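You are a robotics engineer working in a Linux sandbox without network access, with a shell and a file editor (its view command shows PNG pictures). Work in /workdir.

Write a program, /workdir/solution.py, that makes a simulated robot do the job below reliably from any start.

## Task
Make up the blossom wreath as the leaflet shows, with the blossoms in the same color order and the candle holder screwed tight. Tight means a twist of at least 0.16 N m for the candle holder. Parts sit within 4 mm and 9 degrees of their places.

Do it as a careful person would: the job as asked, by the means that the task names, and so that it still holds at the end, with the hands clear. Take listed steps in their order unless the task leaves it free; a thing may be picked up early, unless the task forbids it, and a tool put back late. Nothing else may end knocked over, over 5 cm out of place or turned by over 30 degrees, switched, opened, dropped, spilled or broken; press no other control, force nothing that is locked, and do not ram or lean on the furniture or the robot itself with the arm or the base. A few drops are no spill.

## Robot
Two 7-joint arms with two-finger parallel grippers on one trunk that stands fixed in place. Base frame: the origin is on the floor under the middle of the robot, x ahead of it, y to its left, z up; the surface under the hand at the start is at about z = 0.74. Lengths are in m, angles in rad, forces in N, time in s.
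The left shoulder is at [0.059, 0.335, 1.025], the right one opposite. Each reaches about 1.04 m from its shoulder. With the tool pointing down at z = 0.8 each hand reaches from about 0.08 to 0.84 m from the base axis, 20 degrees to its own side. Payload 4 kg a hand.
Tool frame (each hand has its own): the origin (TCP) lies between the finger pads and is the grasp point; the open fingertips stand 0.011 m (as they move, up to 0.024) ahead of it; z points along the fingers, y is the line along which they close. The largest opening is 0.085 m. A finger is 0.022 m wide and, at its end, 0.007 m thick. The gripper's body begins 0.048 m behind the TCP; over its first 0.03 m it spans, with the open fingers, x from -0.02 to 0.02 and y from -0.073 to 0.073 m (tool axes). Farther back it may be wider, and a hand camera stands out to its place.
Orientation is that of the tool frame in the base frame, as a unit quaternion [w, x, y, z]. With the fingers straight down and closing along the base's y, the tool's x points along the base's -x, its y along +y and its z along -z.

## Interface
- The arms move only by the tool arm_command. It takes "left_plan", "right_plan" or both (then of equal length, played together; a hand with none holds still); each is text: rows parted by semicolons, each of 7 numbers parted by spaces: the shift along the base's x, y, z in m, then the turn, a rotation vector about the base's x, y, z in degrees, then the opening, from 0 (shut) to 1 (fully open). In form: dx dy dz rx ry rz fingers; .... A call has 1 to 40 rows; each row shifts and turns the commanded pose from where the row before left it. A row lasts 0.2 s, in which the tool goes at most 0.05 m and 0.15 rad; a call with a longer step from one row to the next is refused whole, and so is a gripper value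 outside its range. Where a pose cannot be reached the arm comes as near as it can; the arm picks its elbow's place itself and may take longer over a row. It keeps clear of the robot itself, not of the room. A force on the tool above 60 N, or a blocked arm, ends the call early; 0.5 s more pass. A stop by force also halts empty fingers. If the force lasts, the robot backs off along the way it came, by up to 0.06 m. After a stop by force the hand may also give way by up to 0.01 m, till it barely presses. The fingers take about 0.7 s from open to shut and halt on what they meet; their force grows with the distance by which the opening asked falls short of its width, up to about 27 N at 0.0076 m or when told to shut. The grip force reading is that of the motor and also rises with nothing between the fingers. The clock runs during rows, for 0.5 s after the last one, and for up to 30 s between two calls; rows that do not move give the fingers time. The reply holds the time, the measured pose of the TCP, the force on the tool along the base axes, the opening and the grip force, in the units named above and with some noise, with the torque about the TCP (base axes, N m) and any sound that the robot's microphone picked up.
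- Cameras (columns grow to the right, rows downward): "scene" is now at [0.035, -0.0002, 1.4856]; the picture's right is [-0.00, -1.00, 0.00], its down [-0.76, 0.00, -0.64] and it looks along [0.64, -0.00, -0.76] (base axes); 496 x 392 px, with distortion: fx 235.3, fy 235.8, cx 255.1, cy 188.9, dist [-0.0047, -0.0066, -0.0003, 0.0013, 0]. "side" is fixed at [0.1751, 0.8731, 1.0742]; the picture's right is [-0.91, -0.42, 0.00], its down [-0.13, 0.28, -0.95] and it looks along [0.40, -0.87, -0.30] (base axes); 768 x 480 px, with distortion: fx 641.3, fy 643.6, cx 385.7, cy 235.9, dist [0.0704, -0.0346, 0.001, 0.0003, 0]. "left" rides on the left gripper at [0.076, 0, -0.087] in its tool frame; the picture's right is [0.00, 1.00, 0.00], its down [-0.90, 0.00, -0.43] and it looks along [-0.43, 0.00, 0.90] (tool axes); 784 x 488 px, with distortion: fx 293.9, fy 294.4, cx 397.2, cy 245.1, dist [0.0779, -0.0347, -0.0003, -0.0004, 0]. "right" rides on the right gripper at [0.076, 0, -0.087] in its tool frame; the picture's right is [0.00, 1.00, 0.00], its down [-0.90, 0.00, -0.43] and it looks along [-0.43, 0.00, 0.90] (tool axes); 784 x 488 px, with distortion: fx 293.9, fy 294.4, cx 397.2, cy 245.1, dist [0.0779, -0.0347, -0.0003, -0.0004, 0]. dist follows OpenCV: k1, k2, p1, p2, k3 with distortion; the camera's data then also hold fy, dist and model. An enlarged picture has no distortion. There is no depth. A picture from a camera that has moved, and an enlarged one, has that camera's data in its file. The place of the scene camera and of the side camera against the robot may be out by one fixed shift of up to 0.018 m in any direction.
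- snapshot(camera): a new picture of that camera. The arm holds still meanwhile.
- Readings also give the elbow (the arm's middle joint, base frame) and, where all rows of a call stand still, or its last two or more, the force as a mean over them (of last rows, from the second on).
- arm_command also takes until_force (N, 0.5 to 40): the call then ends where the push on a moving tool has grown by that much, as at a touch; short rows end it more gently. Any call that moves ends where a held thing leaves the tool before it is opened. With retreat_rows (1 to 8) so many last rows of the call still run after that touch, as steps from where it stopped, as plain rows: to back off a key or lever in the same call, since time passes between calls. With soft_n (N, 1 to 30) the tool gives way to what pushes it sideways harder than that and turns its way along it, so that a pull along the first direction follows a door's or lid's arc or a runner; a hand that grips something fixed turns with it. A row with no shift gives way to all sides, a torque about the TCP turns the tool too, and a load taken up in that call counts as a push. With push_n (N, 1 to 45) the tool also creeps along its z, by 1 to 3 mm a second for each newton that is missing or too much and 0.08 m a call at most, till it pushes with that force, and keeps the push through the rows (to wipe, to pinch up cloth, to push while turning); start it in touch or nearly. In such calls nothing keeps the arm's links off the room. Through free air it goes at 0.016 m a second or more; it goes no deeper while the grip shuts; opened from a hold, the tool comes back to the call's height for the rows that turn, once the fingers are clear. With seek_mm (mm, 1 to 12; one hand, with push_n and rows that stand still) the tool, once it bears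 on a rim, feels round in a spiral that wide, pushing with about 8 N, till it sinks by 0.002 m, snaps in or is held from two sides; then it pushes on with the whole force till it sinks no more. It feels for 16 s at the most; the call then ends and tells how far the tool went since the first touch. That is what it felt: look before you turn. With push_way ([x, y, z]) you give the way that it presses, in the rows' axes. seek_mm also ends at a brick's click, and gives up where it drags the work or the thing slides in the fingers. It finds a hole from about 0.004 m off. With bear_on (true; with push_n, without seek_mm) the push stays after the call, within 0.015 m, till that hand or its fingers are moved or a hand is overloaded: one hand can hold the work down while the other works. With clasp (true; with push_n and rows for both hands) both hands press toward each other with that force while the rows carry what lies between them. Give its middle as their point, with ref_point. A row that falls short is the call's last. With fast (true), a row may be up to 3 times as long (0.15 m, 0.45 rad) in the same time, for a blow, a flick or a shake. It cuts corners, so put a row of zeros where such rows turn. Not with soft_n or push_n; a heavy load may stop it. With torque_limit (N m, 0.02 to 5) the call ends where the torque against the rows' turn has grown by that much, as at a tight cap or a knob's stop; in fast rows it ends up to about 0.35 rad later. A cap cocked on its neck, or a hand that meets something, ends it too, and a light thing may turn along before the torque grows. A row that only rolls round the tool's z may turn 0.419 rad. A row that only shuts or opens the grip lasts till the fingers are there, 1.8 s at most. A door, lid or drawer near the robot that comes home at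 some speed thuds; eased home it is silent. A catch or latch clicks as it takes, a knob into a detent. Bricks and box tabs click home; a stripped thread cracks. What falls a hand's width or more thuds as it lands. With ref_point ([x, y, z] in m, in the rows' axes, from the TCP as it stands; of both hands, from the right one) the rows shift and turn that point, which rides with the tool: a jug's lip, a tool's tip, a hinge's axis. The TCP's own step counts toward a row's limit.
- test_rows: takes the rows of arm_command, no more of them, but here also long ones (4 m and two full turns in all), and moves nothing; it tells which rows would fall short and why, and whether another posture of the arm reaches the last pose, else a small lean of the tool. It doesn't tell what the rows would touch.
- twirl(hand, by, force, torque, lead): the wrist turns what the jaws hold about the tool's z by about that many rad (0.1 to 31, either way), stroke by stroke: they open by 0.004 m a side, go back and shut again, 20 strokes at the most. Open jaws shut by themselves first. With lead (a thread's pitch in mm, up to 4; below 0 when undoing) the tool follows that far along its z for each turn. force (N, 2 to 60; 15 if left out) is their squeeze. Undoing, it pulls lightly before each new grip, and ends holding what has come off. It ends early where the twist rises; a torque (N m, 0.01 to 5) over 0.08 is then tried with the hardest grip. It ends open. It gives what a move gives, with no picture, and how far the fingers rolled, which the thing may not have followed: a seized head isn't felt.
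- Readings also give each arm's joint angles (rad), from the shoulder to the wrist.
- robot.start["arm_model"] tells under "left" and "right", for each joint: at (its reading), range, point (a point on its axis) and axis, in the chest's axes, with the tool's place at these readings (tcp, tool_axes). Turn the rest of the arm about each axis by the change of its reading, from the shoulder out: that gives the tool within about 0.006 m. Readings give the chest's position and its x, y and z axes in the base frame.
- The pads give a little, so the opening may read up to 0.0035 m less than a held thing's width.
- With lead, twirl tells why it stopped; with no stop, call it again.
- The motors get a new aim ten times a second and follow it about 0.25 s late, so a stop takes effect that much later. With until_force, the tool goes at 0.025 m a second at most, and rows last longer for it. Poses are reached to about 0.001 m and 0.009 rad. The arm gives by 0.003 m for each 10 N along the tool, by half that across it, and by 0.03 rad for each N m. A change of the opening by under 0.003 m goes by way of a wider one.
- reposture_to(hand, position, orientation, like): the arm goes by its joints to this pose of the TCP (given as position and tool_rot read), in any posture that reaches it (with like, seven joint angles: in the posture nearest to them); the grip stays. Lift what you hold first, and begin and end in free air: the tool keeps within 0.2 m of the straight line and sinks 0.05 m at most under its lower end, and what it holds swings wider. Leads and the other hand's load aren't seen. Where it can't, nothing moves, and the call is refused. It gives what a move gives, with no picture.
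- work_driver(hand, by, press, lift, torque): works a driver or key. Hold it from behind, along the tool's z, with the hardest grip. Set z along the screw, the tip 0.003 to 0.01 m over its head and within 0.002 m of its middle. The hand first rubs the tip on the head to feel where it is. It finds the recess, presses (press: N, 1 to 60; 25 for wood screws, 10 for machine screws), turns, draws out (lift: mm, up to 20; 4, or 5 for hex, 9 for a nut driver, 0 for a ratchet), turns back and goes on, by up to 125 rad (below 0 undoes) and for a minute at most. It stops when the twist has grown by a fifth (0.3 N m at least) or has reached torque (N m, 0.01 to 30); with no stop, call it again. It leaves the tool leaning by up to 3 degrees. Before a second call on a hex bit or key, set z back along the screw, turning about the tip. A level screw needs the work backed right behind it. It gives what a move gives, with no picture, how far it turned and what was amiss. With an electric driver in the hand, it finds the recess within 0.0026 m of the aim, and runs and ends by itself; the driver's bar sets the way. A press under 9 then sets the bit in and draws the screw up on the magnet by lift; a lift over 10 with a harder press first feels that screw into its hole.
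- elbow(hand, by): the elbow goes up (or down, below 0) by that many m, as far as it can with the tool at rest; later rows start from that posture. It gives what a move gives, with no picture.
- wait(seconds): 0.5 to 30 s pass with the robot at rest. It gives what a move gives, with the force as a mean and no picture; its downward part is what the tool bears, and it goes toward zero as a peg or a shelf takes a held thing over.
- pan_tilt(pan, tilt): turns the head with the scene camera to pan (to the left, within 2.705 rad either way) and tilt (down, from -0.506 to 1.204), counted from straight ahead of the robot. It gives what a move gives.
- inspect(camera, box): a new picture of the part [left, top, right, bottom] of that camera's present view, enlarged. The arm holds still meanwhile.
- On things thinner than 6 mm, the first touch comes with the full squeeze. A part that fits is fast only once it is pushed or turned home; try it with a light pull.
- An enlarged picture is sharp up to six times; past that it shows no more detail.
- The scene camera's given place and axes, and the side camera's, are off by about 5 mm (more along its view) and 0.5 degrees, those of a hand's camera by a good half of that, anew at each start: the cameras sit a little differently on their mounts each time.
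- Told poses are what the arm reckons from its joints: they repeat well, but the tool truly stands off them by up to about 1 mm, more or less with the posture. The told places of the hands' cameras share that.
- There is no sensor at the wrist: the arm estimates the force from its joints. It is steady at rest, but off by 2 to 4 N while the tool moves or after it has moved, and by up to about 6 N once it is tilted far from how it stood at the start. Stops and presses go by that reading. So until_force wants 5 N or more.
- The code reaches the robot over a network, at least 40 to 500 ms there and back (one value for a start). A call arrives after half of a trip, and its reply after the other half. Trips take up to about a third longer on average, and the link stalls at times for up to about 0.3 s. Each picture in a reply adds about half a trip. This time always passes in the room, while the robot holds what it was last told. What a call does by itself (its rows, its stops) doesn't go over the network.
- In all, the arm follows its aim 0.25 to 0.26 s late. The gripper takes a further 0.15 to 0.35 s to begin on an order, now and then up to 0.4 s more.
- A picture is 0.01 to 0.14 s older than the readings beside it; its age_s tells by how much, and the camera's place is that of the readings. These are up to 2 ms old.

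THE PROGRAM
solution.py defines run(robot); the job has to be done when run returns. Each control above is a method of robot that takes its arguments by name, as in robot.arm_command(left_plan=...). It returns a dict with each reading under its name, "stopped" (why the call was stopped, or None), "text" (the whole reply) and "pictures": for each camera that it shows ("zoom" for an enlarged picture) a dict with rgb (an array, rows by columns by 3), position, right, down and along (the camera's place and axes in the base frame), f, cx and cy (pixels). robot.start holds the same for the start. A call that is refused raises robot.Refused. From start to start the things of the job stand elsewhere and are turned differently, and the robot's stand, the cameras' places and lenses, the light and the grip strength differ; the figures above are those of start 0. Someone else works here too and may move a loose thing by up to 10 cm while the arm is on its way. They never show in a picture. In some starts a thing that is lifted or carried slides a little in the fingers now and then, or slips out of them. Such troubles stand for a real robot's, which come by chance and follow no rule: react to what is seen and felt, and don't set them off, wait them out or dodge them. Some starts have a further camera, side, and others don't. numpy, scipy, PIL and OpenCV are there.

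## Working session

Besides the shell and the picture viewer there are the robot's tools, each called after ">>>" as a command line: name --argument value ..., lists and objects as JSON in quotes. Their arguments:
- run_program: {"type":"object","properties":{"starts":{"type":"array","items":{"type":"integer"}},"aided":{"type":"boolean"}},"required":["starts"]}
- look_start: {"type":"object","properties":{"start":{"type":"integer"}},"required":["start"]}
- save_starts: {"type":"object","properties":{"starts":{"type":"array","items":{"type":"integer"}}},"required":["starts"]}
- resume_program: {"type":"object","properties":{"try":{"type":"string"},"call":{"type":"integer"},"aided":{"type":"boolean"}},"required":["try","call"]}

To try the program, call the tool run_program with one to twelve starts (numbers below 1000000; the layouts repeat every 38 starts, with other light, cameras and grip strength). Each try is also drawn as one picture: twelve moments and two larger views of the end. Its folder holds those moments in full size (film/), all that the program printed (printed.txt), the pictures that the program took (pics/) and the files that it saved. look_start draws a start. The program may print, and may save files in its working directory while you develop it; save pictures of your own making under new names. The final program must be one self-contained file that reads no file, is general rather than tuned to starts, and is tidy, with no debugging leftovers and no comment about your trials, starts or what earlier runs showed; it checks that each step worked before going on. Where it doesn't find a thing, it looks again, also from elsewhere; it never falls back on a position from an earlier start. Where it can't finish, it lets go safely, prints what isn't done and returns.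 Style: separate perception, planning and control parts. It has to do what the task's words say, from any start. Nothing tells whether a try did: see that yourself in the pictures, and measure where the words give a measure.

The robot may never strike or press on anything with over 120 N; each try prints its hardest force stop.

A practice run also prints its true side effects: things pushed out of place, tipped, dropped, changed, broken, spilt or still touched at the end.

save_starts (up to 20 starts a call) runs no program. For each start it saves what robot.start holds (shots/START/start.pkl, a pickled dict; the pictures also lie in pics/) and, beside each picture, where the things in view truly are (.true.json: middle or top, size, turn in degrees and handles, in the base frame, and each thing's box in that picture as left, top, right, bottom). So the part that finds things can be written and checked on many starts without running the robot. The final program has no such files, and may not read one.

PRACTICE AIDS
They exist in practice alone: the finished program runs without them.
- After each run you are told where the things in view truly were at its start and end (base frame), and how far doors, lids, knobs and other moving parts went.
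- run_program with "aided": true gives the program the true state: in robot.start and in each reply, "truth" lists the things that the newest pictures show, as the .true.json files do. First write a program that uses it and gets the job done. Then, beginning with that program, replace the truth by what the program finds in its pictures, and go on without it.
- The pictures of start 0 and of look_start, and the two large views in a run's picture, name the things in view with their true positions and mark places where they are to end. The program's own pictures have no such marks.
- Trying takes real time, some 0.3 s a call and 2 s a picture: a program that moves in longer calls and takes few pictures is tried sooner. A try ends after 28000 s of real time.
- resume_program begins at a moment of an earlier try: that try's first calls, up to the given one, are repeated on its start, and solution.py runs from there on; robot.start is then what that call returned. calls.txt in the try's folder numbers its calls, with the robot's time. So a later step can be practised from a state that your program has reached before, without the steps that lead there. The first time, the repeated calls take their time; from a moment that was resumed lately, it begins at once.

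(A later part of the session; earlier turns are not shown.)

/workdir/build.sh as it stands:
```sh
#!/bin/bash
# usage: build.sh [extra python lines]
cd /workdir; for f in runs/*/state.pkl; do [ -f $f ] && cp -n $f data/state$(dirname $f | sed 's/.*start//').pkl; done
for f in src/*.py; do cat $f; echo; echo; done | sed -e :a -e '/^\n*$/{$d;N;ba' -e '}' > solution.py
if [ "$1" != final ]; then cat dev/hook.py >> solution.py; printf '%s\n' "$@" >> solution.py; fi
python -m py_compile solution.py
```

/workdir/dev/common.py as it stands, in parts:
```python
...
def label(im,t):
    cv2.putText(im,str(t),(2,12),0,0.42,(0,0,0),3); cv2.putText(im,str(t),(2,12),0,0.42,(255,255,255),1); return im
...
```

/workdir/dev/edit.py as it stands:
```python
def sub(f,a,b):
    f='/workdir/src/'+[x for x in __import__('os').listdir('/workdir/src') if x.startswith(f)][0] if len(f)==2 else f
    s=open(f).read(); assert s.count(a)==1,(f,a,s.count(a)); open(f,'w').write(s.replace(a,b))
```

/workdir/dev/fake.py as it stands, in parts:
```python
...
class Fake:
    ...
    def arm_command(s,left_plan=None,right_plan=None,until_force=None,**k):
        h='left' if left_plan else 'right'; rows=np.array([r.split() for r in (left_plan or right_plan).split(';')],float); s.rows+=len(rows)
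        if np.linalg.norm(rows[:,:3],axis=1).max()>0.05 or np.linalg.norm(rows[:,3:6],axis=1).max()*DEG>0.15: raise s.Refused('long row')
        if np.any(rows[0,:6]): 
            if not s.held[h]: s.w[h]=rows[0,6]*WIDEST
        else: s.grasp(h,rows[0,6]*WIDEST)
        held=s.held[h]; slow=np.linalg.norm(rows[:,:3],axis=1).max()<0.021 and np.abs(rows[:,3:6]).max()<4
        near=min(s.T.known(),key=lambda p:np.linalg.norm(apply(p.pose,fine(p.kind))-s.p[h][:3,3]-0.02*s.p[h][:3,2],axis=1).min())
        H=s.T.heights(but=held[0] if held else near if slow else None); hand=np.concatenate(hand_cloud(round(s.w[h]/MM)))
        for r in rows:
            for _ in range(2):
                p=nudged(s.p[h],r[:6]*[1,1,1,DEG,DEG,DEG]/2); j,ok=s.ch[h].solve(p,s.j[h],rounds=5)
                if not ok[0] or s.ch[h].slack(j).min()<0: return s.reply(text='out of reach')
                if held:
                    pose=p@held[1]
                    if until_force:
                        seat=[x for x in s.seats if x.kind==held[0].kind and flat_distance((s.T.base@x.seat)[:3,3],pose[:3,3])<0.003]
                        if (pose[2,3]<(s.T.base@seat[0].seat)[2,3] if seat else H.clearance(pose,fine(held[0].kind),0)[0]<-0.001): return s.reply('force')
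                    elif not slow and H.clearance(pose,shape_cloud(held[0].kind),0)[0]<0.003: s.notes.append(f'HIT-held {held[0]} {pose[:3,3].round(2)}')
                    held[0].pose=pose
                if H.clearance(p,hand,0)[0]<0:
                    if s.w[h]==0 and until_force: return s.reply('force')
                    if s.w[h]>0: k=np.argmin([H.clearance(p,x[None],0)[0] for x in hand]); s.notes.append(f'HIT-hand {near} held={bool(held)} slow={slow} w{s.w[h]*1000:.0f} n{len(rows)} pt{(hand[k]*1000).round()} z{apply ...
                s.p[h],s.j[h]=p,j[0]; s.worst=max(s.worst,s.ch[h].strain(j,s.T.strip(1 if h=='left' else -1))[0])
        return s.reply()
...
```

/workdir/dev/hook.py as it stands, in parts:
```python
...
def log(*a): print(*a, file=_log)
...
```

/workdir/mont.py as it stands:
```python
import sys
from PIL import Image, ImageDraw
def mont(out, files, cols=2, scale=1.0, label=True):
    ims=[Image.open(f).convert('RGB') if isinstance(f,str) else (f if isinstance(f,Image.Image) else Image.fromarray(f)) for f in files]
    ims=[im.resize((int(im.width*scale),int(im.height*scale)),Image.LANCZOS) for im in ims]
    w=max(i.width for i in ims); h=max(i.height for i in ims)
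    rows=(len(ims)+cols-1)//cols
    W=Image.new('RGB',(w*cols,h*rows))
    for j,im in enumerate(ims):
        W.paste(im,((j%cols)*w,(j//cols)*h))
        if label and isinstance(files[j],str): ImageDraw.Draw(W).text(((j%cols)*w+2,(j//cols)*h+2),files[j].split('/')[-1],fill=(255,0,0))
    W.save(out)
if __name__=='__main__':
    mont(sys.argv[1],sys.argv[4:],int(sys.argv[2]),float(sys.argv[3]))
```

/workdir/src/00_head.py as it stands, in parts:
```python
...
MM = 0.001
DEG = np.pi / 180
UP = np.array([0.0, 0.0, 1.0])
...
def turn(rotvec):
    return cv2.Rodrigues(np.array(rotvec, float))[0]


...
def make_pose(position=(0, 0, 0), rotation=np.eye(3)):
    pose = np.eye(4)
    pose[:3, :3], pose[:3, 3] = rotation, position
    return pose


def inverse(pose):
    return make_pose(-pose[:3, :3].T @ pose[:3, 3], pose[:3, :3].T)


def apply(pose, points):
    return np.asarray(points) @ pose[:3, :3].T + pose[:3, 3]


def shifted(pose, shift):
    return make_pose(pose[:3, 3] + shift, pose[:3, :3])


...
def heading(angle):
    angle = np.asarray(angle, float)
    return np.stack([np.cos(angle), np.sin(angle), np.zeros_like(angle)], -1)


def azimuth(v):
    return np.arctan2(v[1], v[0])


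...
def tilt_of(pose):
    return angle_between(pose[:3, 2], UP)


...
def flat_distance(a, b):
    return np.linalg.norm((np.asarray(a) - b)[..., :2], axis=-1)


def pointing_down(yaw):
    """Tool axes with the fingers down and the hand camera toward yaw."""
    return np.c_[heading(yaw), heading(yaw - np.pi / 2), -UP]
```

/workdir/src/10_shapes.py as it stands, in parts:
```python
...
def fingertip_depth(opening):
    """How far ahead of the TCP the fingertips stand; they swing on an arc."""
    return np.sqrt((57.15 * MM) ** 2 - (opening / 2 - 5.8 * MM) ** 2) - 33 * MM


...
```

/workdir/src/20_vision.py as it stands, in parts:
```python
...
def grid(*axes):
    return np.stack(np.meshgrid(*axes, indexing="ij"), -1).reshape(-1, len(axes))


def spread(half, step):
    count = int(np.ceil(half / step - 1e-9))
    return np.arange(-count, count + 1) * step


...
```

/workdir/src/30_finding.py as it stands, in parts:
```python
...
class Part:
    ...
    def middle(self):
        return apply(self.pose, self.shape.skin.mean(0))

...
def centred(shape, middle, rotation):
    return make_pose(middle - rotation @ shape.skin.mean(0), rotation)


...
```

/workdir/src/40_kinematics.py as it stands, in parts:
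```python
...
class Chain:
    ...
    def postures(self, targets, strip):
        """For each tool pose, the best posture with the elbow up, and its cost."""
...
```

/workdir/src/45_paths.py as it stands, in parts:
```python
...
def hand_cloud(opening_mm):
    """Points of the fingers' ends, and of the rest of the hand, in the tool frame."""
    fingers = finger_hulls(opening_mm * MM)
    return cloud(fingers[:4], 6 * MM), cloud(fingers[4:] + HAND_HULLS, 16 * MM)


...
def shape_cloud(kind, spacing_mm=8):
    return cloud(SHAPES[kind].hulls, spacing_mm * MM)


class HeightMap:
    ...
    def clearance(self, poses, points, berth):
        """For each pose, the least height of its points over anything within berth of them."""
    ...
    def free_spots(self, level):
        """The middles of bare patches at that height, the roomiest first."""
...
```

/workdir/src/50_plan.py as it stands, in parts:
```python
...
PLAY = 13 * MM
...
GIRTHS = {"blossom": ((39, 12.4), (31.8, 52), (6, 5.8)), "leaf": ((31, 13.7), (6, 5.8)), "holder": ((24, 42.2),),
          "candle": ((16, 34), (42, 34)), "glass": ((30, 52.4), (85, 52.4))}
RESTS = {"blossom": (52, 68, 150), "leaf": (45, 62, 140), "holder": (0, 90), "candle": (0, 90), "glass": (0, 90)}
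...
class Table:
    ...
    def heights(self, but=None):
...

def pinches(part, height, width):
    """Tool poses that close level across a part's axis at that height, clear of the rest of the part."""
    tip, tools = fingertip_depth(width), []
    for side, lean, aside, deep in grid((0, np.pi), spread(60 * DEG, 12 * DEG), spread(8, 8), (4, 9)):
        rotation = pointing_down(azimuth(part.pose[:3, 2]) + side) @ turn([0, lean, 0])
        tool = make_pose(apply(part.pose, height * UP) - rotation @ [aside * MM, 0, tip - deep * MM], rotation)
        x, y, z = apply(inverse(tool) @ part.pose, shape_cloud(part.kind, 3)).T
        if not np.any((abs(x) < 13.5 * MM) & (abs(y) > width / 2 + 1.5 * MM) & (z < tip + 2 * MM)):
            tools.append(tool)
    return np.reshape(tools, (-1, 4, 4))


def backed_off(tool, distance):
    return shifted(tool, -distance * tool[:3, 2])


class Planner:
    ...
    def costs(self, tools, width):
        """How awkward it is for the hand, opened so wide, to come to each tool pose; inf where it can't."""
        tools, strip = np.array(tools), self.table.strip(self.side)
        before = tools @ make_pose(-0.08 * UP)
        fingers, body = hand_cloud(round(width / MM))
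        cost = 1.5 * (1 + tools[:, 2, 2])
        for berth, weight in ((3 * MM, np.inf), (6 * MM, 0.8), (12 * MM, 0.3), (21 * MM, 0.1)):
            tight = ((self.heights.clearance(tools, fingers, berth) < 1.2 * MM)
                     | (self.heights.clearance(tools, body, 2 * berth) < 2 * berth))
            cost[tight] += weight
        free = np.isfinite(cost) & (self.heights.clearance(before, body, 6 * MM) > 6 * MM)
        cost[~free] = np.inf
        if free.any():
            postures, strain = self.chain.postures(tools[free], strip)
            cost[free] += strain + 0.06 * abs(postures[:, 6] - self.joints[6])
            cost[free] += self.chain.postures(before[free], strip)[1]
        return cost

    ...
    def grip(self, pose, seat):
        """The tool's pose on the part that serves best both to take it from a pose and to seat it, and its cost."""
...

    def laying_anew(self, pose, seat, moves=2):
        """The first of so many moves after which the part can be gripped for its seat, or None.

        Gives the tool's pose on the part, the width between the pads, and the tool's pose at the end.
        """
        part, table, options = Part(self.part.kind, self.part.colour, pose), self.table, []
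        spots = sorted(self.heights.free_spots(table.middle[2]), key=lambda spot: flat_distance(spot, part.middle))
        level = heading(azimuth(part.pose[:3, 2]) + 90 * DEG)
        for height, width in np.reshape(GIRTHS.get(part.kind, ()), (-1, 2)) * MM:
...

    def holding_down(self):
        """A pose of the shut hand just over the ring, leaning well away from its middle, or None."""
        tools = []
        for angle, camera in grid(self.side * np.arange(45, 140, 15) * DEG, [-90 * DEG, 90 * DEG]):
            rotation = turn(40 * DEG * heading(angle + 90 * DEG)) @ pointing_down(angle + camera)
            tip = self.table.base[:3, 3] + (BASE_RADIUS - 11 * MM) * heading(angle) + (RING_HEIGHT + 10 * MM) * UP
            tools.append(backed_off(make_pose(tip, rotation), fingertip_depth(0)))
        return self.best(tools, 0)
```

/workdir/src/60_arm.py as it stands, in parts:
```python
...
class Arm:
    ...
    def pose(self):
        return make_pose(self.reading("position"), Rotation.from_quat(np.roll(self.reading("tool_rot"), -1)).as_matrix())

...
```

```bash
cd /workdir && cat > /tmp/e.py <<'E'
exec(open('dev/edit.py').read())
s=open('src/50_plan.py').read(); a=s.index('    def laying_anew'); b=s.index('    def holding_down')
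s=s[:a]+'''    def resting_poses(self):
        """Poses in which the part could be laid down on bare patches of the mat near by."""
        part = self.part
        spots = sorted(self.heights.free_spots(self.table.middle[2]), key=lambda spot: flat_distance(spot, part.middle))
        level = heading(azimuth(part.pose[:3, 2]) + 90 * DEG)
        for spot, tilt, yaw in product(spots[:4], RESTS[part.kind], range(30, 360, 60)):
            rotation = turn(UP * yaw * DEG) @ turn(level * (tilt * DEG - tilt_of(part.pose))) @ part.pose[:3, :3]
            rest = centred(part.shape, spot, rotation)
            yield shifted(rest, -self.heights.clearance(rest, shape_cloud(part.kind, 3), 0) * UP)

    def laying_anew(self, seat):
        """How to move the part, at best so that it can then be gripped for its seat; or None.

        Gives the tool's pose on the part, the width between the pads, and the tool's pose at the end.
        """
        part, options = self.part, []
        for height, width in np.reshape(GIRTHS.get(part.kind, ()), (-1, 2)) * MM:
            grips, taking = [], []
            for tools in pinches(part, height, width):
                costs = self.costs(tools, width + PLAY)
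                if costs.min() < 8:
                    grips.append(inverse(part.pose) @ tools[costs.argmin()])
                    taking.append(costs.min())
            fingers = hand_cloud(round((width + PLAY) / MM))[0]
            for rest in self.resting_poses() if grips else ():
                ends = rest @ np.array(grips)
                falls = np.maximum(0, 2 * MM - self.heights.clearance(ends, fingers, 3 * MM))
                ends[:, 2, 3] += falls
                costs = taking + self.costs(ends, width + PLAY) + (falls / 0.012) ** 2 + 1.5 * tilt_of(rest)
                if costs.min() < 15:
                    options.append((costs.min(), rest, (grips[costs.argmin()], width, ends[costs.argmin()])))
        options.sort(key=lambda option: option[0])
        good = (move for _, rest, move in options[:24] if self.grip(rest, seat)[1] < 5)
        return next(good, options[0][2] if options else None)

'''+s[b:]
a=s.index('def pinches'); b=s.index('def backed_off')
s=s[:a]+'''def pinches(part, height, width):
    """For each lean of the hand, tool poses that close level across a part's axis and clear the rest of it."""
    tip = fingertip_depth(width)
    for side, lean in grid((0, np.pi), spread(60 * DEG, 12 * DEG)):
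        rotation, tools = pointing_down(azimuth(part.pose[:3, 2]) + side) @ turn([0, lean, 0]), []
        for deep, aside in grid((9, 4), (0, -8, 8)) * MM:
            tool = make_pose(apply(part.pose, height * UP) - rotation @ [aside, 0, tip - deep], rotation)
            x, y, z = apply(inverse(tool) @ part.pose, shape_cloud(part.kind, 3)).T
            if not np.any((abs(x) < 13.5 * MM) & (abs(y) > width / 2 + 1.5 * MM) & (z < tip + 2 * MM)):
                tools.append(tool)
        if tools:
            yield tools


'''+s[b:]
open('src/50_plan.py','w').write(s)
sub('50','''        cost = 1.5 * (1 + tools[:, 2, 2])
        for berth, weight in ((3 * MM, np.inf), (6 * MM, 0.8), (12 * MM, 0.3), (21 * MM, 0.1)):
            tight = ((self.heights.clearance(tools, fingers, berth) < 1.2 * MM)
                     | (self.heights.clearance(tools, body, 2 * berth) < 2 * berth))
            cost[tight] += weight
        free = np.isfinite(cost) & (self.heights.clearance(before, body, 6 * MM) > 6 * MM)
        cost[~free] = np.inf
        if free.any():
''','''        cost = np.where(tools[:, 2, 2] < -0.3, 1.5 * (1 + tools[:, 2, 2]), np.inf)
        for back, berth, weight in ((0, 3, np.inf), (20, 3, np.inf), (45, 3, np.inf), (80, 3, np.inf),
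                                    (0, 6, 0.8), (0, 12, 0.3), (0, 21, 0.1)):
            free = np.flatnonzero(np.isfinite(cost))
            poses = tools[free] @ make_pose(-back * MM * UP)
            tight = ((self.heights.clearance(poses, fingers, berth * MM) < 1.2 * MM)
                     | (self.heights.clearance(poses, body, 2 * berth * MM) < 2 * berth * MM))
            cost[free[tight]] += weight
        free = np.isfinite(cost)
        if free.any():
''')
sub('50','''        before = tools @ make_pose(-0.08 * UP)
''','')
sub('50','self.chain.postures(before[free], strip)','self.chain.postures(tools[free] @ make_pose(-0.08 * UP), strip)')
E
python /tmp/e.py; (timeout 560 python dev/fake.py "[(i,1,4,('leaf','blossom')) for i in (0,2,3,5,6,7,8,10,11)]+[(i,2,3,('holder','candle','glass')) for i in range(8)]" > /tmp/f.txt 2>&1); cut -c1-520 /tmp/f.txt
```

```text
multiprocessing.pool.RemoteTraceback: 
"""
Traceback (most recent call last):
  File "/workdir/dev/fake.py", line 80, in trial
    else: J.do(st)
          ~~~~^^^^
  File "/workdir/src/80_job.py", line 134, in do
    return self.attempt(step, (count > 2) * 0.8 * MM * heading(2.4 * count))
           ~~~~~~~~~~~~^^^^^^^^^^^^^^^^^^^^^^^^^^^^^^^^^^^^^^^^^^^^^^^^^^^^^
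  File "/workdir/src/80_job.py", line 122, in attempt
    (holding[0] if holding else self.fetch(step)).put(step, aside)
                                ~~~~~~~~~~^^^^^^
  File "/workdir/src/80_job.py", line 84, in fetch
    move = hand.planner(part).laying_anew(part.pose, step.seat) if round_ else None
           ~~~~~~~~~~~~~~~~~~~~~~~~~~~~~~^^^^^^^^^^^^^^^^^^^^^^
TypeError: Planner.laying_anew() takes 2 positional arguments but 3 were given
"""

The above exception was the direct cause of the following exception:

Traceback (most recent call last):
  File "/workdir/dev/fake.py", line 85, in <module>
    for r in Pool(2).imap(trial,eval(sys.argv[1])): print(r,flush=True)
             ~~~~~~~~~~~~^^^^^^^^^^^^^^^^^^^^^^^^^
TypeError: Planner.laying_anew() takes 2 positional arguments but 3 were given
```

```bash
cd /workdir && cat > /tmp/e.py <<'E'
exec(open('dev/edit.py').read())
sub('80','laying_anew(part.pose, step.seat)','laying_anew(step.seat)')
sub('50','''            if not np.any((abs(x) < 13.5 * MM) & (abs(y) > width / 2 + 1.5 * MM) & (z < tip + 2 * MM)):
''','''            beside_pads = (abs(x) < 13.5 * MM) & (abs(y) > width / 2 + 1.5 * MM) & (z < tip + 2 * MM)
            if z.min() > -0.05 and not beside_pads.any():
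''')
E
python /tmp/e.py; (timeout 560 python dev/fake.py "[(i,1,4,('leaf','blossom')) for i in (0,2,3,5,6,7,8,10,11)]+[(i,2,3,('holder','candle','glass')) for i in range(8)]" > /tmp/f.txt 2>&1); cut -c1-520 /tmp/f.txt
```

```text
0,1: rows 2485 repost 1 strain 1.3 215s FAIL the white blossom could not be put in its place 150/-32@[-0.153 -0.247] 152/89@[-0.149 -0.435] the white blossom can't be gripped as it lies | [set blossom 150]
2,1: rows 3137 repost 1 strain 1.3 231s FAIL the pink blossom could not be put in its place 150/-77@[-0.075 -0.332] the pink blossom can't be gripped as it lies | [set blossom 150]
3,1: rows 2513 repost 3 strain 32.0 156s FAIL the pink blossom could not be put in its place 150/-15@[ 0.106 -0.148] the pink blossom can't be gripped as it lies | [set blossom 150] | HIT-hand pink blossom held=False slow=True w65 n2 pt[-12. -40.  18.] z0.766 c-0.000 | HIT-hand pink blossom held=True slow=True w5 n15 pt[12. 10. 24.] z0.780 c-0.000 | HIT-hand pink blossom held=False slow=True w19 n2 pt[12. 17. 24.] z0.780 c-0.000
5,1: rows 3880 repost 2 strain 1.1 201s FAIL the white blossom could not be put in its place 150/-64@[ 0.066 -0.333] the white blossom can't be gripped as it lies | [set blossom 150]
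6,1: rows 896 repost 3 strain 0.3 48s  [set leaf 140] | [set leaf 62] | [set blossom 150] | HIT-hand yellow blossom held=True slow=True w51 n15 pt[ 12. -33.  21.] z0.766 c-0.000 | HIT-hand yellow blossom held=True slow=True w51 n15 pt[ 12. -33.  21.] z0.765 c-0.001
```

```bash
cd /workdir && cat > /tmp/e.py <<'E'
exec(open('dev/edit.py').read())
sub('50','''        good = (move for _, rest, move in options[:24] if self.grip(rest, seat)[1] < 5)
''','''        righted = [option for option in options if tilt_of(option[1]) < 100 * DEG]
        good = (move for _, rest, move in righted[:16] if self.grip(rest, seat)[1] < 7)
''')
sub('dev/fake.py','if H.clearance(p,hand,0)[0]<0:','if H.clearance(p,hand,0)[0]<-0.0015:')
E
python /tmp/e.py; (timeout 560 python dev/fake.py "[(i,1,4,('leaf','blossom')) for i in (0,2,3,5,7,8,10,11)]+[(i,2,3,('holder','candle','glass')) for i in range(8)]" > /tmp/f.txt 2>&1); cut -c1-520 /tmp/f.txt
```

```text
0,1: rows 823 repost 2 strain 0.9 46s  [set blossom 68]
2,1: rows 768 repost 2 strain 2.3 42s  [set blossom 68] | [set blossom 150]
3,1: rows 469 repost 0 strain 0.1 18s  [set blossom 68]
5,1: rows 2772 repost 2 strain 1.3 156s FAIL the pink blossom could not be put in its place 150/-149@[-0.132 -0.147] the pink blossom can't be gripped as it lies | [set blossom 68] | [set blossom 150]
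7,1: rows 682 repost 1 strain 1.5 34s  [set leaf 140] | [set leaf 62] | [set blossom 68]
8,1: rows 1018 repost 2 strain 1.4 47s  the green leaf can't be gripped as it lies | [set leaf 140] | [set leaf 62] | [set blossom 68] | HIT-hand yellow blossom held=True slow=True w51 n15 pt[12. 33. 21.] z0.762 c-0.003
10,1: rows 724 repost 0 strain 1.6 24s  [set leaf 62] | [set leaf 140]
11,1: rows 529 repost 1 strain 1.7 20s  [set blossom 68]
0,2: rows 635 repost 1 strain 32.1 18s  [set holder 90] | [set glass 0]
1,2: rows 437 repost 0 strain 11.9 7s  
2,2: rows 325 repost 0 strain 0.0 7s  
3,2: rows 323 repost 0 strain 0.0 6s  
4,2: rows 486 repost 1 strain 31.7 15s  [set glass 0]
5,2: rows 415 repost 1 strain 0.0 10s  
6,2: rows 406 repost 0 strain 0.1 7s  
7,2: rows 374 repost 0 strain 1.7 7s  
```

```bash
cd /workdir; pgrep -fa fake.py; ./build.sh "CACHE=False" && wc -l solution.py
```

```text
2212 solution.py
```

>>> run_program --starts '[13,14,8,10,3]' --aided true

```text
start 13: the program ran to its end; ended at 942 s after 384 calls; force stops 0; side effects: none; picture: runs/025_start13/film.png
truly, at the start (base frame, m): wreath base middle [0.415, 0.05, 0.764], turned -90.0 degrees; ring quarter middle [0.288, 0.375, 0.757], turned 0.0 degrees; ring quarter middle [0.364, 0.375, 0.757], turned 0.0 degrees; ring quarter middle [0.44, 0.375, 0.757], turned 0.0 degrees; ring quarter middle [0.516, 0.375, 0.757], turned 0.0 degrees; blossom pick middle [0.232, -0.01, 0.762], turned -63.0 degrees; leaf pick middle [0.233, -0.193, 0.767], turned 165.0 degrees; blossom pick middle [0.413, -0.41, 0.762], turned 176.0 degrees; blossom pick middle [0.584, -0.335, 0.754], turned 12.0 degrees; leaf pick middle [0.4, -0.132, 0.767], turned 0.0 degrees; blossom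 pick middle [0.314, -0.416, 0.762], turned -173.0 degrees; blossom pick middle [0.488, -0.408, 0.762], turned -105.0 degrees; leaf pick middle [0.519, -0.152, 0.769], turned 113.0 degrees; blossom pick middle [0.241, -0.328, 0.77], turned 178.0 degrees; blossom pick middle [0.417, -0.216, 0.77], turned -8.0 degrees; leaf pick middle [0.517, -0.241, 0.769], turned -160.0 degrees
truly, at the end (base frame, m): wreath base middle [0.416, 0.05, 0.764], turned -90.0 degrees; ring quarter middle [0.344, 0.12, 0.771], turned 135.0 degrees; ring quarter middle [0.487, 0.121, 0.771], turned 45.0 degrees; ring quarter middle [0.487, -0.02, 0.771], turned -44.0 degrees; ring quarter middle [0.345, -0.021, 0.771], turned -134.0 degrees; blossom pick middle [0.447, -0.059, 0.786], turned -104.0 degrees; leaf pick middle [0.494, -0.027, 0.783], turned 156.0 degrees; blossom pick middle [0.305, 0.078, 0.786], turned -104.0 degrees; blossom pick middle [0.305, 0.02, 0.786], turned 150.0 degrees; leaf pick middle [0.34, -0.032, 0.783], turned -10.0 degrees; blossom pick middle [0.388, -0.059, 0.786], turned -105.0 degrees; blossom pick middle [0.386, 0.16, 0.786], turned -46.0 degrees; leaf pick middle [0.333, 0.132, 0.783], turned 124.0 degrees; blossom pick middle [0.526, 0.022, 0.786], turned -104.0 degrees; blossom pick middle [0.527, 0.08, 0.786], turned 16.0 degrees; leaf pick middle [0.494, 0.129, 0.783], turned -146.0 degrees
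The wreath is made up.

start 14: the program ran to its end; ended at 1123 s after 518 calls; force stops 0; side effects: none; picture: runs/025_start14/film.png
truly, at the start (base frame, m): wreath base middle [0.415, -0.05, 0.764], turned -90.0 degrees; ring quarter middle [0.25, 0.303, 0.757], turned -166.0 degrees; ring quarter middle [0.364, 0.275, 0.757], turned 0.0 degrees; ring quarter middle [0.44, 0.275, 0.757], turned 0.0 degrees; ring quarter middle [0.516, 0.275, 0.757], turned 0.0 degrees; blossom pick middle [0.227, -0.184, 0.762], turned 82.0 degrees; leaf pick middle [0.244, -0.327, 0.767], turned 97.0 degrees; blossom pick middle [0.36, -0.425, 0.772], turned -32.0 degrees; blossom pick middle [0.479, -0.475, 0.77], turned -16.0 degrees; leaf pick middle [0.363, -0.254, 0.769], turned 26.0 degrees; blossom pick middle [0.44, -0.255, 0.772], turned 55.0 degrees; blossom pick middle [0.346, -0.507, 0.762], turned -21.0 degrees; leaf pick middle [0.519, -0.252, 0.769], turned 113.0 degrees; blossom pick middle [0.223, -0.492, 0.762], turned -75.0 degrees; blossom pick middle [0.561, -0.509, 0.762], turned -69.0 degrees; leaf pick middle [0.517, -0.341, 0.769], turned -160.0 degrees
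truly, at the end (base frame, m): wreath base middle [0.415, -0.049, 0.764], turned -90.0 degrees; ring quarter middle [0.344, 0.021, 0.771], turned 135.0 degrees; ring quarter middle [0.486, 0.022, 0.771], turned 46.0 degrees; ring quarter middle [0.487, -0.12, 0.771], turned -45.0 degrees; ring quarter middle [0.345, -0.12, 0.771], turned -135.0 degrees; blossom pick middle [0.446, -0.158, 0.786], turned 60.0 degrees; leaf pick middle [0.497, -0.126, 0.783], turned 93.0 degrees; blossom pick middle [0.305, -0.02, 0.786], turned 29.0 degrees; blossom pick middle [0.526, -0.018, 0.786], turned 45.0 degrees; leaf pick middle [0.338, -0.127, 0.783], turned 48.0 degrees; blossom pick middle [0.444, 0.06, 0.786], turned 91.0 degrees; blossom pick middle [0.385, 0.06, 0.786], turned 75.0 degrees; leaf pick middle [0.332, 0.033, 0.783], turned 155.0 degrees; blossom pick middle [0.527, -0.079, 0.786], turned 31.0 degrees; blossom pick middle [0.307, -0.078, 0.786], turned 0.0 degrees; leaf pick middle [0.494, 0.03, 0.783], turned -112.0 degrees
green leaf: the fingers did not get round the green leaf
green leaf: the green leaf is not where it should be
clear glass: the left arm was stopped: stopped in row 10 (left hand): the held thing left the tool; the commanded pose is now the measured one
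clear glass: the clear glass has moved
clear glass: the clear glass is not where it should be
clear glass: the fingers did not get round the clear glass
clear glass: the fingers did not get round the clear glass
clear glass: the fingers did not get round the clear glass
clear glass: the fingers did not get round the clear glass
clear glass: the clear glass has moved
clear glass: the fingers did not get round the clear glass
Stopped: the clear glass could not be put in its place
Not done: clear glass

start 8: the program ran to its end; ended at 970 s after 424 calls; force stops 0; side effects: none; picture: runs/025_start8/film.png
truly, at the start (base frame, m): wreath base middle [0.465, -0.1, 0.764], turned -90.0 degrees; ring quarter middle [0.338, 0.225, 0.757], turned 0.0 degrees; ring quarter middle [0.414, 0.225, 0.757], turned 0.0 degrees; ring quarter middle [0.49, 0.225, 0.757], turned 0.0 degrees; ring quarter middle [0.566, 0.225, 0.757], turned 0.0 degrees; blossom pick middle [0.289, -0.041, 0.758], turned -97.0 degrees; leaf pick middle [0.302, -0.376, 0.767], turned -170.0 degrees; blossom pick middle [0.365, -0.561, 0.762], turned -131.0 degrees; blossom pick middle [0.589, -0.559, 0.762], turned -37.0 degrees; leaf pick middle [0.413, -0.304, 0.769], turned 26.0 degrees; blossom pick middle [0.49, -0.305, 0.772], turned 55.0 degrees; blossom pick middle [0.49, -0.39, 0.772], turned 84.0 degrees; leaf pick middle [0.569, -0.302, 0.769], turned 113.0 degrees; blossom pick middle [0.33, -0.475, 0.772], turned 142.0 degrees; blossom pick middle [0.445, -0.543, 0.762], turned -83.0 degrees; leaf pick middle [0.596, -0.401, 0.768], turned -100.0 degrees
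truly, at the end (base frame, m): wreath base middle [0.466, -0.1, 0.764], turned -90.0 degrees; ring quarter middle [0.394, -0.171, 0.771], turned -135.0 degrees; ring quarter middle [0.536, -0.029, 0.771], turned 45.0 degrees; ring quarter middle [0.537, -0.171, 0.771], turned -44.0 degrees; ring quarter middle [0.395, -0.028, 0.771], turned 135.0 degrees; blossom pick middle [0.496, -0.211, 0.786], turned -75.0 degrees; leaf pick middle [0.545, -0.183, 0.783], turned -100.0 degrees; blossom pick middle [0.357, -0.069, 0.786], turned -15.0 degrees; blossom pick middle [0.575, -0.069, 0.786], turned 43.0 degrees; leaf pick middle [0.386, -0.015, 0.783], turned 95.0 degrees; blossom pick middle [0.494, 0.01, 0.786], turned 105.0 degrees; blossom pick middle [0.436, 0.011, 0.786], turned 151.0 degrees; leaf pick middle [0.542, -0.017, 0.783], turned 154.0 degrees; blossom pick middle [0.575, -0.129, 0.786], turned -135.0 degrees; blossom pick middle [0.355, -0.129, 0.786], turned -179.0 degrees; leaf pick middle [0.386, -0.183, 0.783], turned -68.0 degrees
green quarter: the green quarter did not go in
green quarter: the green quarter did not go in
purple blossom: the right arm was stopped: stopped in row 13 (right hand): the held thing left the tool; the commanded pose is now the measured one
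The wreath is made up.

start 10: the program ran to its end; ended at 847 s after 368 calls; force stops 0; side effects: none; picture: runs/025_start10/film.png
truly, at the start (base frame, m): wreath base middle [0.515, 0.05, 0.764], turned -90.0 degrees; ring quarter middle [0.352, 0.397, 0.757], turned -179.0 degrees; ring quarter middle [0.464, 0.375, 0.757], turned 0.0 degrees; ring quarter middle [0.54, 0.375, 0.757], turned 0.0 degrees; ring quarter middle [0.616, 0.375, 0.757], turned 0.0 degrees; blossom pick middle [0.38, -0.155, 0.772], turned -90.0 degrees; leaf pick middle [0.382, -0.243, 0.769], turned -61.0 degrees; blossom pick middle [0.331, -0.338, 0.762], turned 105.0 degrees; blossom pick middle [0.663, -0.413, 0.762], turned -112.0 degrees; leaf pick middle [0.463, -0.154, 0.769], turned 26.0 degrees; blossom pick middle [0.54, -0.155, 0.772], turned 55.0 degrees; blossom pick middle [0.54, -0.24, 0.772], turned 84.0 degrees; leaf pick middle [0.619, -0.152, 0.769], turned 113.0 degrees; blossom pick middle [0.509, -0.419, 0.762], turned -147.0 degrees; blossom pick middle [0.423, -0.418, 0.762], turned -13.0 degrees; leaf pick middle [0.663, -0.298, 0.764], turned -148.0 degrees
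truly, at the end (base frame, m): wreath base middle [0.515, 0.051, 0.764], turned -90.0 degrees; ring quarter middle [0.445, -0.019, 0.771], turned -135.0 degrees; ring quarter middle [0.586, -0.02, 0.771], turned -45.0 degrees; ring quarter middle [0.586, 0.121, 0.771], turned 45.0 degrees; ring quarter middle [0.444, 0.121, 0.771], turned 135.0 degrees; blossom pick middle [0.487, 0.16, 0.786], turned -60.0 degrees; leaf pick middle [0.438, -0.031, 0.783], turned -56.0 degrees; blossom pick middle [0.626, 0.021, 0.786], turned 165.0 degrees; blossom pick middle [0.406, 0.023, 0.786], turned -59.0 degrees; leaf pick middle [0.438, 0.133, 0.783], turned 35.0 degrees; blossom pick middle [0.487, -0.058, 0.786], turned 75.0 degrees; blossom pick middle [0.545, -0.058, 0.786], turned 105.0 degrees; leaf pick middle [0.595, 0.134, 0.783], turned 123.0 degrees; blossom pick middle [0.406, 0.079, 0.786], turned -60.0 degrees; blossom pick middle [0.626, 0.08, 0.786], turned 60.0 degrees; leaf pick middle [0.594, -0.027, 0.783], turned 154.0 degrees
brass holder: the seat of the brass holder was not where it should be
The wreath is made up.

start 3: the program ran to its end; ended at 811 s after 364 calls; force stops 0; side effects: none; picture: runs/025_start3/film.png
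truly, at the start (base frame, m): wreath base middle [0.415, 0.0, 0.764], turned -90.0 degrees; ring quarter middle [0.244, 0.39, 0.757], turned -167.0 degrees; ring quarter middle [0.364, 0.325, 0.757], turned 0.0 degrees; ring quarter middle [0.44, 0.325, 0.757], turned 0.0 degrees; ring quarter middle [0.516, 0.325, 0.757], turned 0.0 degrees; blossom pick middle [0.255, -0.203, 0.772], turned 2.0 degrees; leaf pick middle [0.281, -0.293, 0.769], turned -61.0 degrees; blossom pick middle [0.426, -0.4, 0.77], turned 35.0 degrees; blossom pick middle [0.554, -0.451, 0.762], turned 153.0 degrees; leaf pick middle [0.363, -0.204, 0.769], turned 26.0 degrees; blossom pick middle [0.44, -0.205, 0.772], turned 55.0 degrees; blossom pick middle [0.44, -0.29, 0.772], turned 84.0 degrees; leaf pick middle [0.519, -0.202, 0.769], turned 113.0 degrees; blossom pick middle [0.25, -0.416, 0.77], turned 4.0 degrees; blossom pick middle [0.331, -0.466, 0.762], turned -168.0 degrees; leaf pick middle [0.517, -0.291, 0.769], turned -160.0 degrees
truly, at the end (base frame, m): wreath base middle [0.415, 0.0, 0.764], turned -90.0 degrees; ring quarter middle [0.344, 0.071, 0.771], turned 135.0 degrees; ring quarter middle [0.486, 0.072, 0.771], turned 45.0 degrees; ring quarter middle [0.487, -0.07, 0.771], turned -45.0 degrees; ring quarter middle [0.345, -0.07, 0.771], turned -135.0 degrees; blossom pick middle [0.447, -0.108, 0.786], turned 0.0 degrees; leaf pick middle [0.499, -0.081, 0.783], turned -41.0 degrees; blossom pick middle [0.305, 0.031, 0.786], turned 105.0 degrees; blossom pick middle [0.526, 0.03, 0.786], turned -151.0 degrees; leaf pick middle [0.339, -0.077, 0.783], turned 35.0 degrees; blossom pick middle [0.444, 0.111, 0.786], turned 75.0 degrees; blossom pick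 middle [0.386, 0.111, 0.786], turned 119.0 degrees; leaf pick middle [0.333, 0.084, 0.783], turned 140.0 degrees; blossom pick middle [0.526, -0.027, 0.786], turned 105.0 degrees; blossom pick middle [0.306, -0.028, 0.786], turned -90.0 degrees; leaf pick middle [0.493, 0.08, 0.783], turned -146.0 degrees
The wreath is made up.
```

```bash
cd /workdir; grep -v "true" runs/025_start14/log.txt | grep -B8 -A32 -m1 "held thing left" | cut -c1-190; echo; grep -v "true" runs/025_start8/log.txt | grep -B5 -A3 -m1 "held thing left" | cut -c1-190;
```

```text
#389 t831.0 l 8  p[419.7 -47.3 907.9] F[ 1.4 -0.1  0.7] o47.2 g0 
   sight_lying #390 white candle sup 0.70 d[-0.   0.1 -0.2 -0.   0.3  0. ] tilt 0.3 at [415.4 -49.3 782.9]  0.2s
#391 t834.0 l 8  p[527.9 136.4 920.3] F[-0.6 -0.5  0.2] o65.2 g0 
   sight_lying #392 clear glass sup 0.56 d[-0.   0.5  0.   0.1 -0.1 -0. ] tilt 0.1 at [527.6 137.  748.2]  0.2s
#393 t835.7 l 4  p[527.3 136.8 895.5] F[-0.2 -0.4 -0.3] o65.2 g0 
#394 t838.8 l 13 {'until_force': 9} p[527.2 136.8 845.5] F[-1.2 -1.5  0. ] o65.2 g0 
#395 t840.2 l 2  p[527.3 136.7 846.1] F[-1.2 -1.8 -0.2] o52.0 g42 
#396 t841.6 l 4  p[527.6 136.9 868.4] F[-0.2 -0.1 -0.2] o51.6 g33 
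#397 t845.1 l 11  p[447.    5.6 983.8] F[-1.3 -0.1 -0.1] o40.4 g0 stopped in row 10 (left hand): the held thing left the tool; the commanded pose is now the measured one
#398 t846.5 l 4  p[448.3   7.  982.5] F[-0.9  0.4  0.8] o40.4 g0 
#399 t848.0 l 2  p[448.3   7.  982.6] F[-0.9  0.4  0.8] o65.2 g0 
#400 t850.0 l 7  p[ 447.5    7.3 1057.7] F[ 1.  -0.7 -0.6] o65.2 g0 
#401 t852.2 l 7  p[494.9  19.2 964.7] F[ 0.  -0.2  1.2] o65.2 g0 
#403 t854.8 l 6  p[402.1  18.6 966.2] F[-0.3  1.5 -0.4] o65.2 g0 
#405 t857.0 l 6  p[447.7  85.4 943.7] F[-1.5 -0.4 -0.1] o65.2 g0 
#407 t867.4 l 6  p[543.7 -15.4 989.9] F[-1.5 -0.3 -1.1] o65.2 g0 
#409 t869.7 l 6  p[413.2 104.8 989.4] F[ 0.  -0.4 -0.8] o65.2 g0 
#411 t871.8 l 5  p[303.6 124.3 989.9] F[-0.3  0.  -0.8] o65.2 g0 
#413 t874.4 l 7  p[323.3 304.6 989.9] F[-0.5 -0.5  0.7] o65.2 g0 
#415 t877.0 l 8  p[554.2 164.3 989.5] F[-0.2  0.1 -0.1] o65.2 g0 
#417 t879.6 l 7  p[553.8 344.3 990.1] F[-0.7  0.3  1.2] o65.2 g0 
#419 t882.1 l 6  p[414.  444.5 989.8] F[ 0.1 -0.7 -0.2] o65.2 g0 
#421 t883.8 l 3  p[ 400.2  369.8 1048.2] F[-0.7  0.3 -1.1] o65.2 g0 
#422 t887.3 r 12  p[542.1 -83.  985.1] F[ 0.6 -2.7  0. ] o26.0 g0 
#424 t889.4 r 6  p[ 411.8 -203.1  985.4] F[ 0.2 -0.4  1. ] o26.0 g0 
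#426 t891.4 r 5  p[ 302.3 -224.   984.7] F[ 0.5 -0.1 -1.3] o26.0 g0 
#428 t893.6 r 7  p[ 322.5 -403.7  985.4] F[ 1.9 -0.1  0.4] o26.0 g0 
#430 t896.9 r 8  p[ 552.2 -265.1  985.3] F[ 0.9 -1.4  1.1] o26.0 g0 
#432 t899.1 r 6  p[ 551.8 -444.8  985.3] F[-0.6 -1.6  0.4] o26.0 g0 
#434 t901.4 r 6  p[ 412.1 -544.2  985.7] F[ 0.9 -1.8 -1.6] o26.0 g0 
#436 t922.5 r 8  p[ 608.2 -408.4  911.1] F[ 0.8 -1.1  1.2] o66.0 g0 
   sight_lying #437 clear glass sup 0.29 d[  7.5 -20.3   2.2 -14.4   3.2  -3.9] tilt 19.8 at [ 645.  -441.   744.1]  0.3s
#438 t925.2 r 4  p[ 627.9 -424.3  909.9] F[ 1.2 -0.9  0.2] o66.0 g0 
   sight_lying #439 clear glass sup 0.19 d[ 0.1  7.7 -3.5  5.3  3.9  0.7] tilt 13.7 at [ 645.1 -433.3  740.6] NONE 0.3s
#440 t927.7 r 4  p[ 574.4 -423.7  966.6] F[ 2.1 -1.4  0.3] o66.0 g0 
#442 t934.5 r 8  p[ 399.9 -249.7 1048.5] F[ 1.2 -0.2  0.7] o66.0 g0 
#443 t947.2 r reposture_to  p[ 399.9 -250.4 1047.9] F[ 1.1 -0.1  1.4] o66.0 g0 
#444 t954.9 r 34  p[ 467.5 -418.6  984.2] F[ 1.3 -0.8 -0.7] o66.0 g0 
#446 t961.8 r 7  p[ 399.5 -249.8 1048.5] F[ 1.1 -1.6  1.1] o66.0 g0 
#447 t972.1 r reposture_to  p[ 399.6 -250.2 1047.9] F[ 0.7 -2.   0.3] o66.0 g0 
#448 t978.1 r 26  p[ 529.6 -492.8  957.1] F[ 3.1  2.2 -0.4] o66.0 g0 

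   sight_lying #321 purple blossom sup 0.74 d[ 0.1  0.1 -1.2  0.2 -0.2 -0.3] tilt 0.4 at [ 445.1 -543.1  739. ]  0.3s
#322 t719.0 r 5  p[ 445.3 -544.1  828.9] F[ 1.5  1.  -0.8] o25.5 g0 
#323 t721.2 r 8 {'until_force': 9} p[ 445.5 -544.2  798.9] F[1.7 0.  1.6] o25.5 g0 
#324 t722.8 r 2  p[ 445.6 -544.1  799. ] F[ 1.8 -0.2  3.1] o12.9 g43 
#325 t724.1 r 4  p[ 445.7 -543.7  820.3] F[ 0.6  2.  -1.7] o12.9 g43 
#326 t728.2 r 20  p[ 555.5 -272.2  854. ] F[ 3.5  2.7 -1. ] o0.0 g35 stopped in row 13 (right hand): the held thing left the tool; the commanded pose is now the measured one
#327 t729.5 r 4  p[ 555.5 -275.5  853.7] F[ 3.2  2.  -1.1] o0.0 g35 
#328 t731.1 r 2  p[ 555.5 -275.5  853.7] F[ 3.1  2.  -1.1] o25.9 g0 
#329 t733.1 r 7  p[ 556.  -275.7  928.6] F[ 1.2  1.3 -1.6] o25.9 g0 
```

View /workdir/runs/025_start14/film.png

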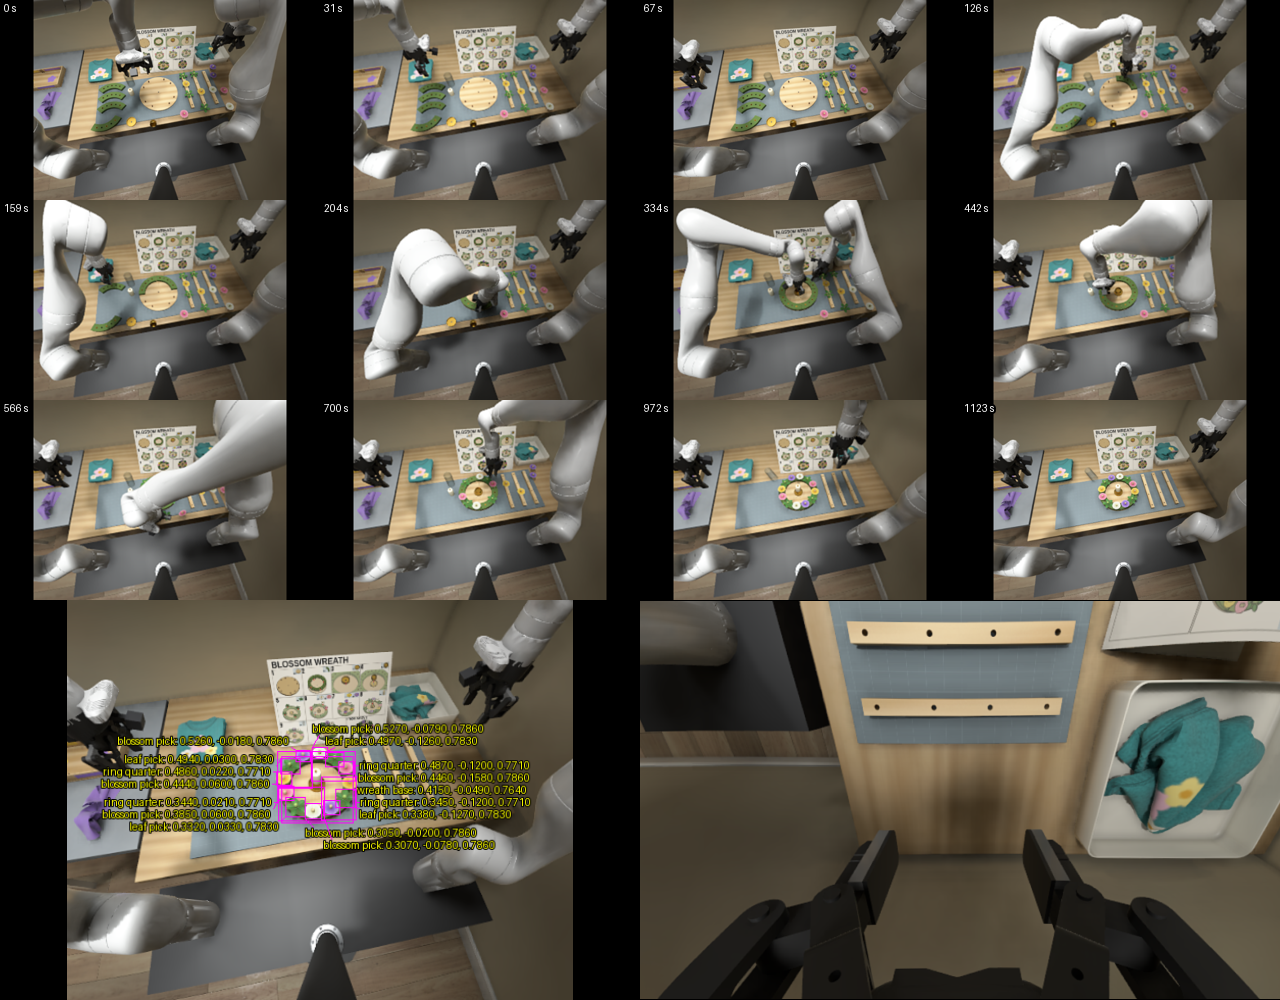

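```bash
cd /workdir && grep -H "sight_held.*glass" runs/02[145]_*/log.txt runs/019*/log.txt | cut -c1-150; python - <<'E'
import glob,re,numpy as np
for f in sorted(glob.glob('/workdir/runs/02[145]_*/log.txt')):
    o=[]
    for l in open(f):
        m=re.search(r'sight_held #(\d+) (\w+ \w+) sup ([\d.]+) d\[(.*?)\]',l)
        if m:
            d=np.array(m[4].split(),float)
            if np.linalg.norm(d[:3])>3: o.append(f'#{m[1]} {m[2]} {m[3]} {d[:5]}')
        if 'held thing left' in l: o.append('DROP '+l[:5])
    print(f.split('/')[-2],o)
E
cat > dev/pics.py <<'E'
exec(open('/workdir/dev/common.py').read())
def pic(run,n):
    calls=[l.split() for l in open(f'/workdir/runs/{run}/calls.txt')]; k=sum(1 for c in calls if c[0].isdigit() and int(c[0])<=int(n) and 'inspect' in c)
    return sorted(glob.glob(f'/workdir/runs/{run}/pics/*_zoom.png'),key=lambda s:int(s.split('/')[-1].split('_')[0]))[k-1]
if __name__=='__main__':
    ims=[label(np.ascontiguousarray(cv2.resize(cv2.imread(pic(a.split(':')[0],n)),(640,398),interpolation=cv2.INTER_AREA)[...,::-1]),f"{a.split(':')[0]} {n}") for a in sys.argv[1:] for n in a.split(':')[1].split(',')]
    mont('v/a.png',ims,2)
E
python dev/pics.py 025_start14:402,406,410,416
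```

```text
runs/021_start1/log.txt:   sight_held #393 clear glass sup 0.28 d[-4.7 -3.6  1.3 -6.3  6.9 -2.7] tilt 9.3 at [591.4 -20.  893.7]  0.1s
runs/021_start1/log.txt:   sight_held #401 clear glass sup 0.39 d[  5.    3.1 -15.8   4.4  -5.3   1.1] tilt 6.8 at [599.8 -12.4 877.7]  0.1s
runs/021_start4/log.txt:   sight_held #407 clear glass sup 0.67 d[ 0.4  0.3  0.   0.3 -0.3 -0.1] tilt 0.5 at [443.1  -9.3 892.9]  0.1s
runs/021_start5/log.txt:   sight_held #395 clear glass sup 0.68 d[ 0.1  0.5 -0.6 -0.   0.2  0. ] tilt 0.3 at [496.7 -16.7 893. ]  0.1s
runs/024_start2/log.txt:   sight_held #368 clear glass sup 0.63 d[-0.4  0.   0.2 -0.1  0.2  0. ] tilt 0.5 at [506.5  -4.9 900.4]  0.1s
runs/025_start10/log.txt:   sight_held #359 clear glass sup 0.54 d[ 0.3  0.1 -1.5 -0.  -0.  -0. ] tilt 0.1 at [529.4  76.3 899.9]  0.2s
runs/025_start13/log.txt:   sight_held #375 clear glass sup 0.65 d[ 0.3  0.1  0.5 -0.1 -0.2 -0. ] tilt 0.4 at [437.7  88.5 899.1]  0.1s
runs/025_start3/log.txt:   sight_held #355 clear glass sup 0.61 d[ 0.4  0.2 -1.1 -0.1 -0.4  0. ] tilt 0.1 at [420.7  31.4 900.1]  0.2s
runs/025_start8/log.txt:   sight_held #415 clear glass sup 0.67 d[ 0.  -0.1  0.  -0.1  0.1 -0. ] tilt 0.5 at [456.8 -55.7 899.9]  0.1s
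runs/019_start6/log.txt:   sight_held #334 clear glass sup 0.62 d[ 0.   0.1  0.1 -0.1  0.1  0. ] tilt 0.3 at [492.7 -26.4 895.1]  0.1s
021_start0 ['DROP #200 ']
021_start1 ['#68 green quarter 0.80 [-0.   0.1 -4.1  0.2  0. ]', '#98 green quarter 0.66 [-3.5 -3.5 -1.4  0.4 -0.7]', 'DROP #314 ', '#393 clear glass 0.28 [-4.7 -3.6  1.3 -6.3  6.9]', '#401 clear glass 0.39 [  5.    3.1 -15.8   4.4  -5.3]']
021_start2 []
021_start3 []
021_start4 []
021_start5 ['#272 pink blossom 0.49 [-3.5 -0.7 -1.3  3.2  1. ]']
024_start0 []
024_start2 []
024_start3 ['#98 green quarter 0.75 [-0.6 -0.3  4.   3.1 -1.5]', '#352 purple blossom 0.64 [ 3.2 -1.6  0.2 -3.2 -4.5]']
025_start10 []
025_start13 ['#247 pink blossom 0.64 [ 3.4  0.1 -0.   0.4 -5.2]']
025_start14 ['#307 pink blossom 0.78 [-5.3 -0.4  0.6 -1.5 10.1]', 'DROP #397 ']
025_start3 []
025_start8 ['#76 green quarter 0.77 [-0.   0.1 -3.8  0.  -0.1]', '#233 white blossom 0.60 [ 1.   2.9  0.1  3.7 -2.4]', 'DROP #326 ']
```

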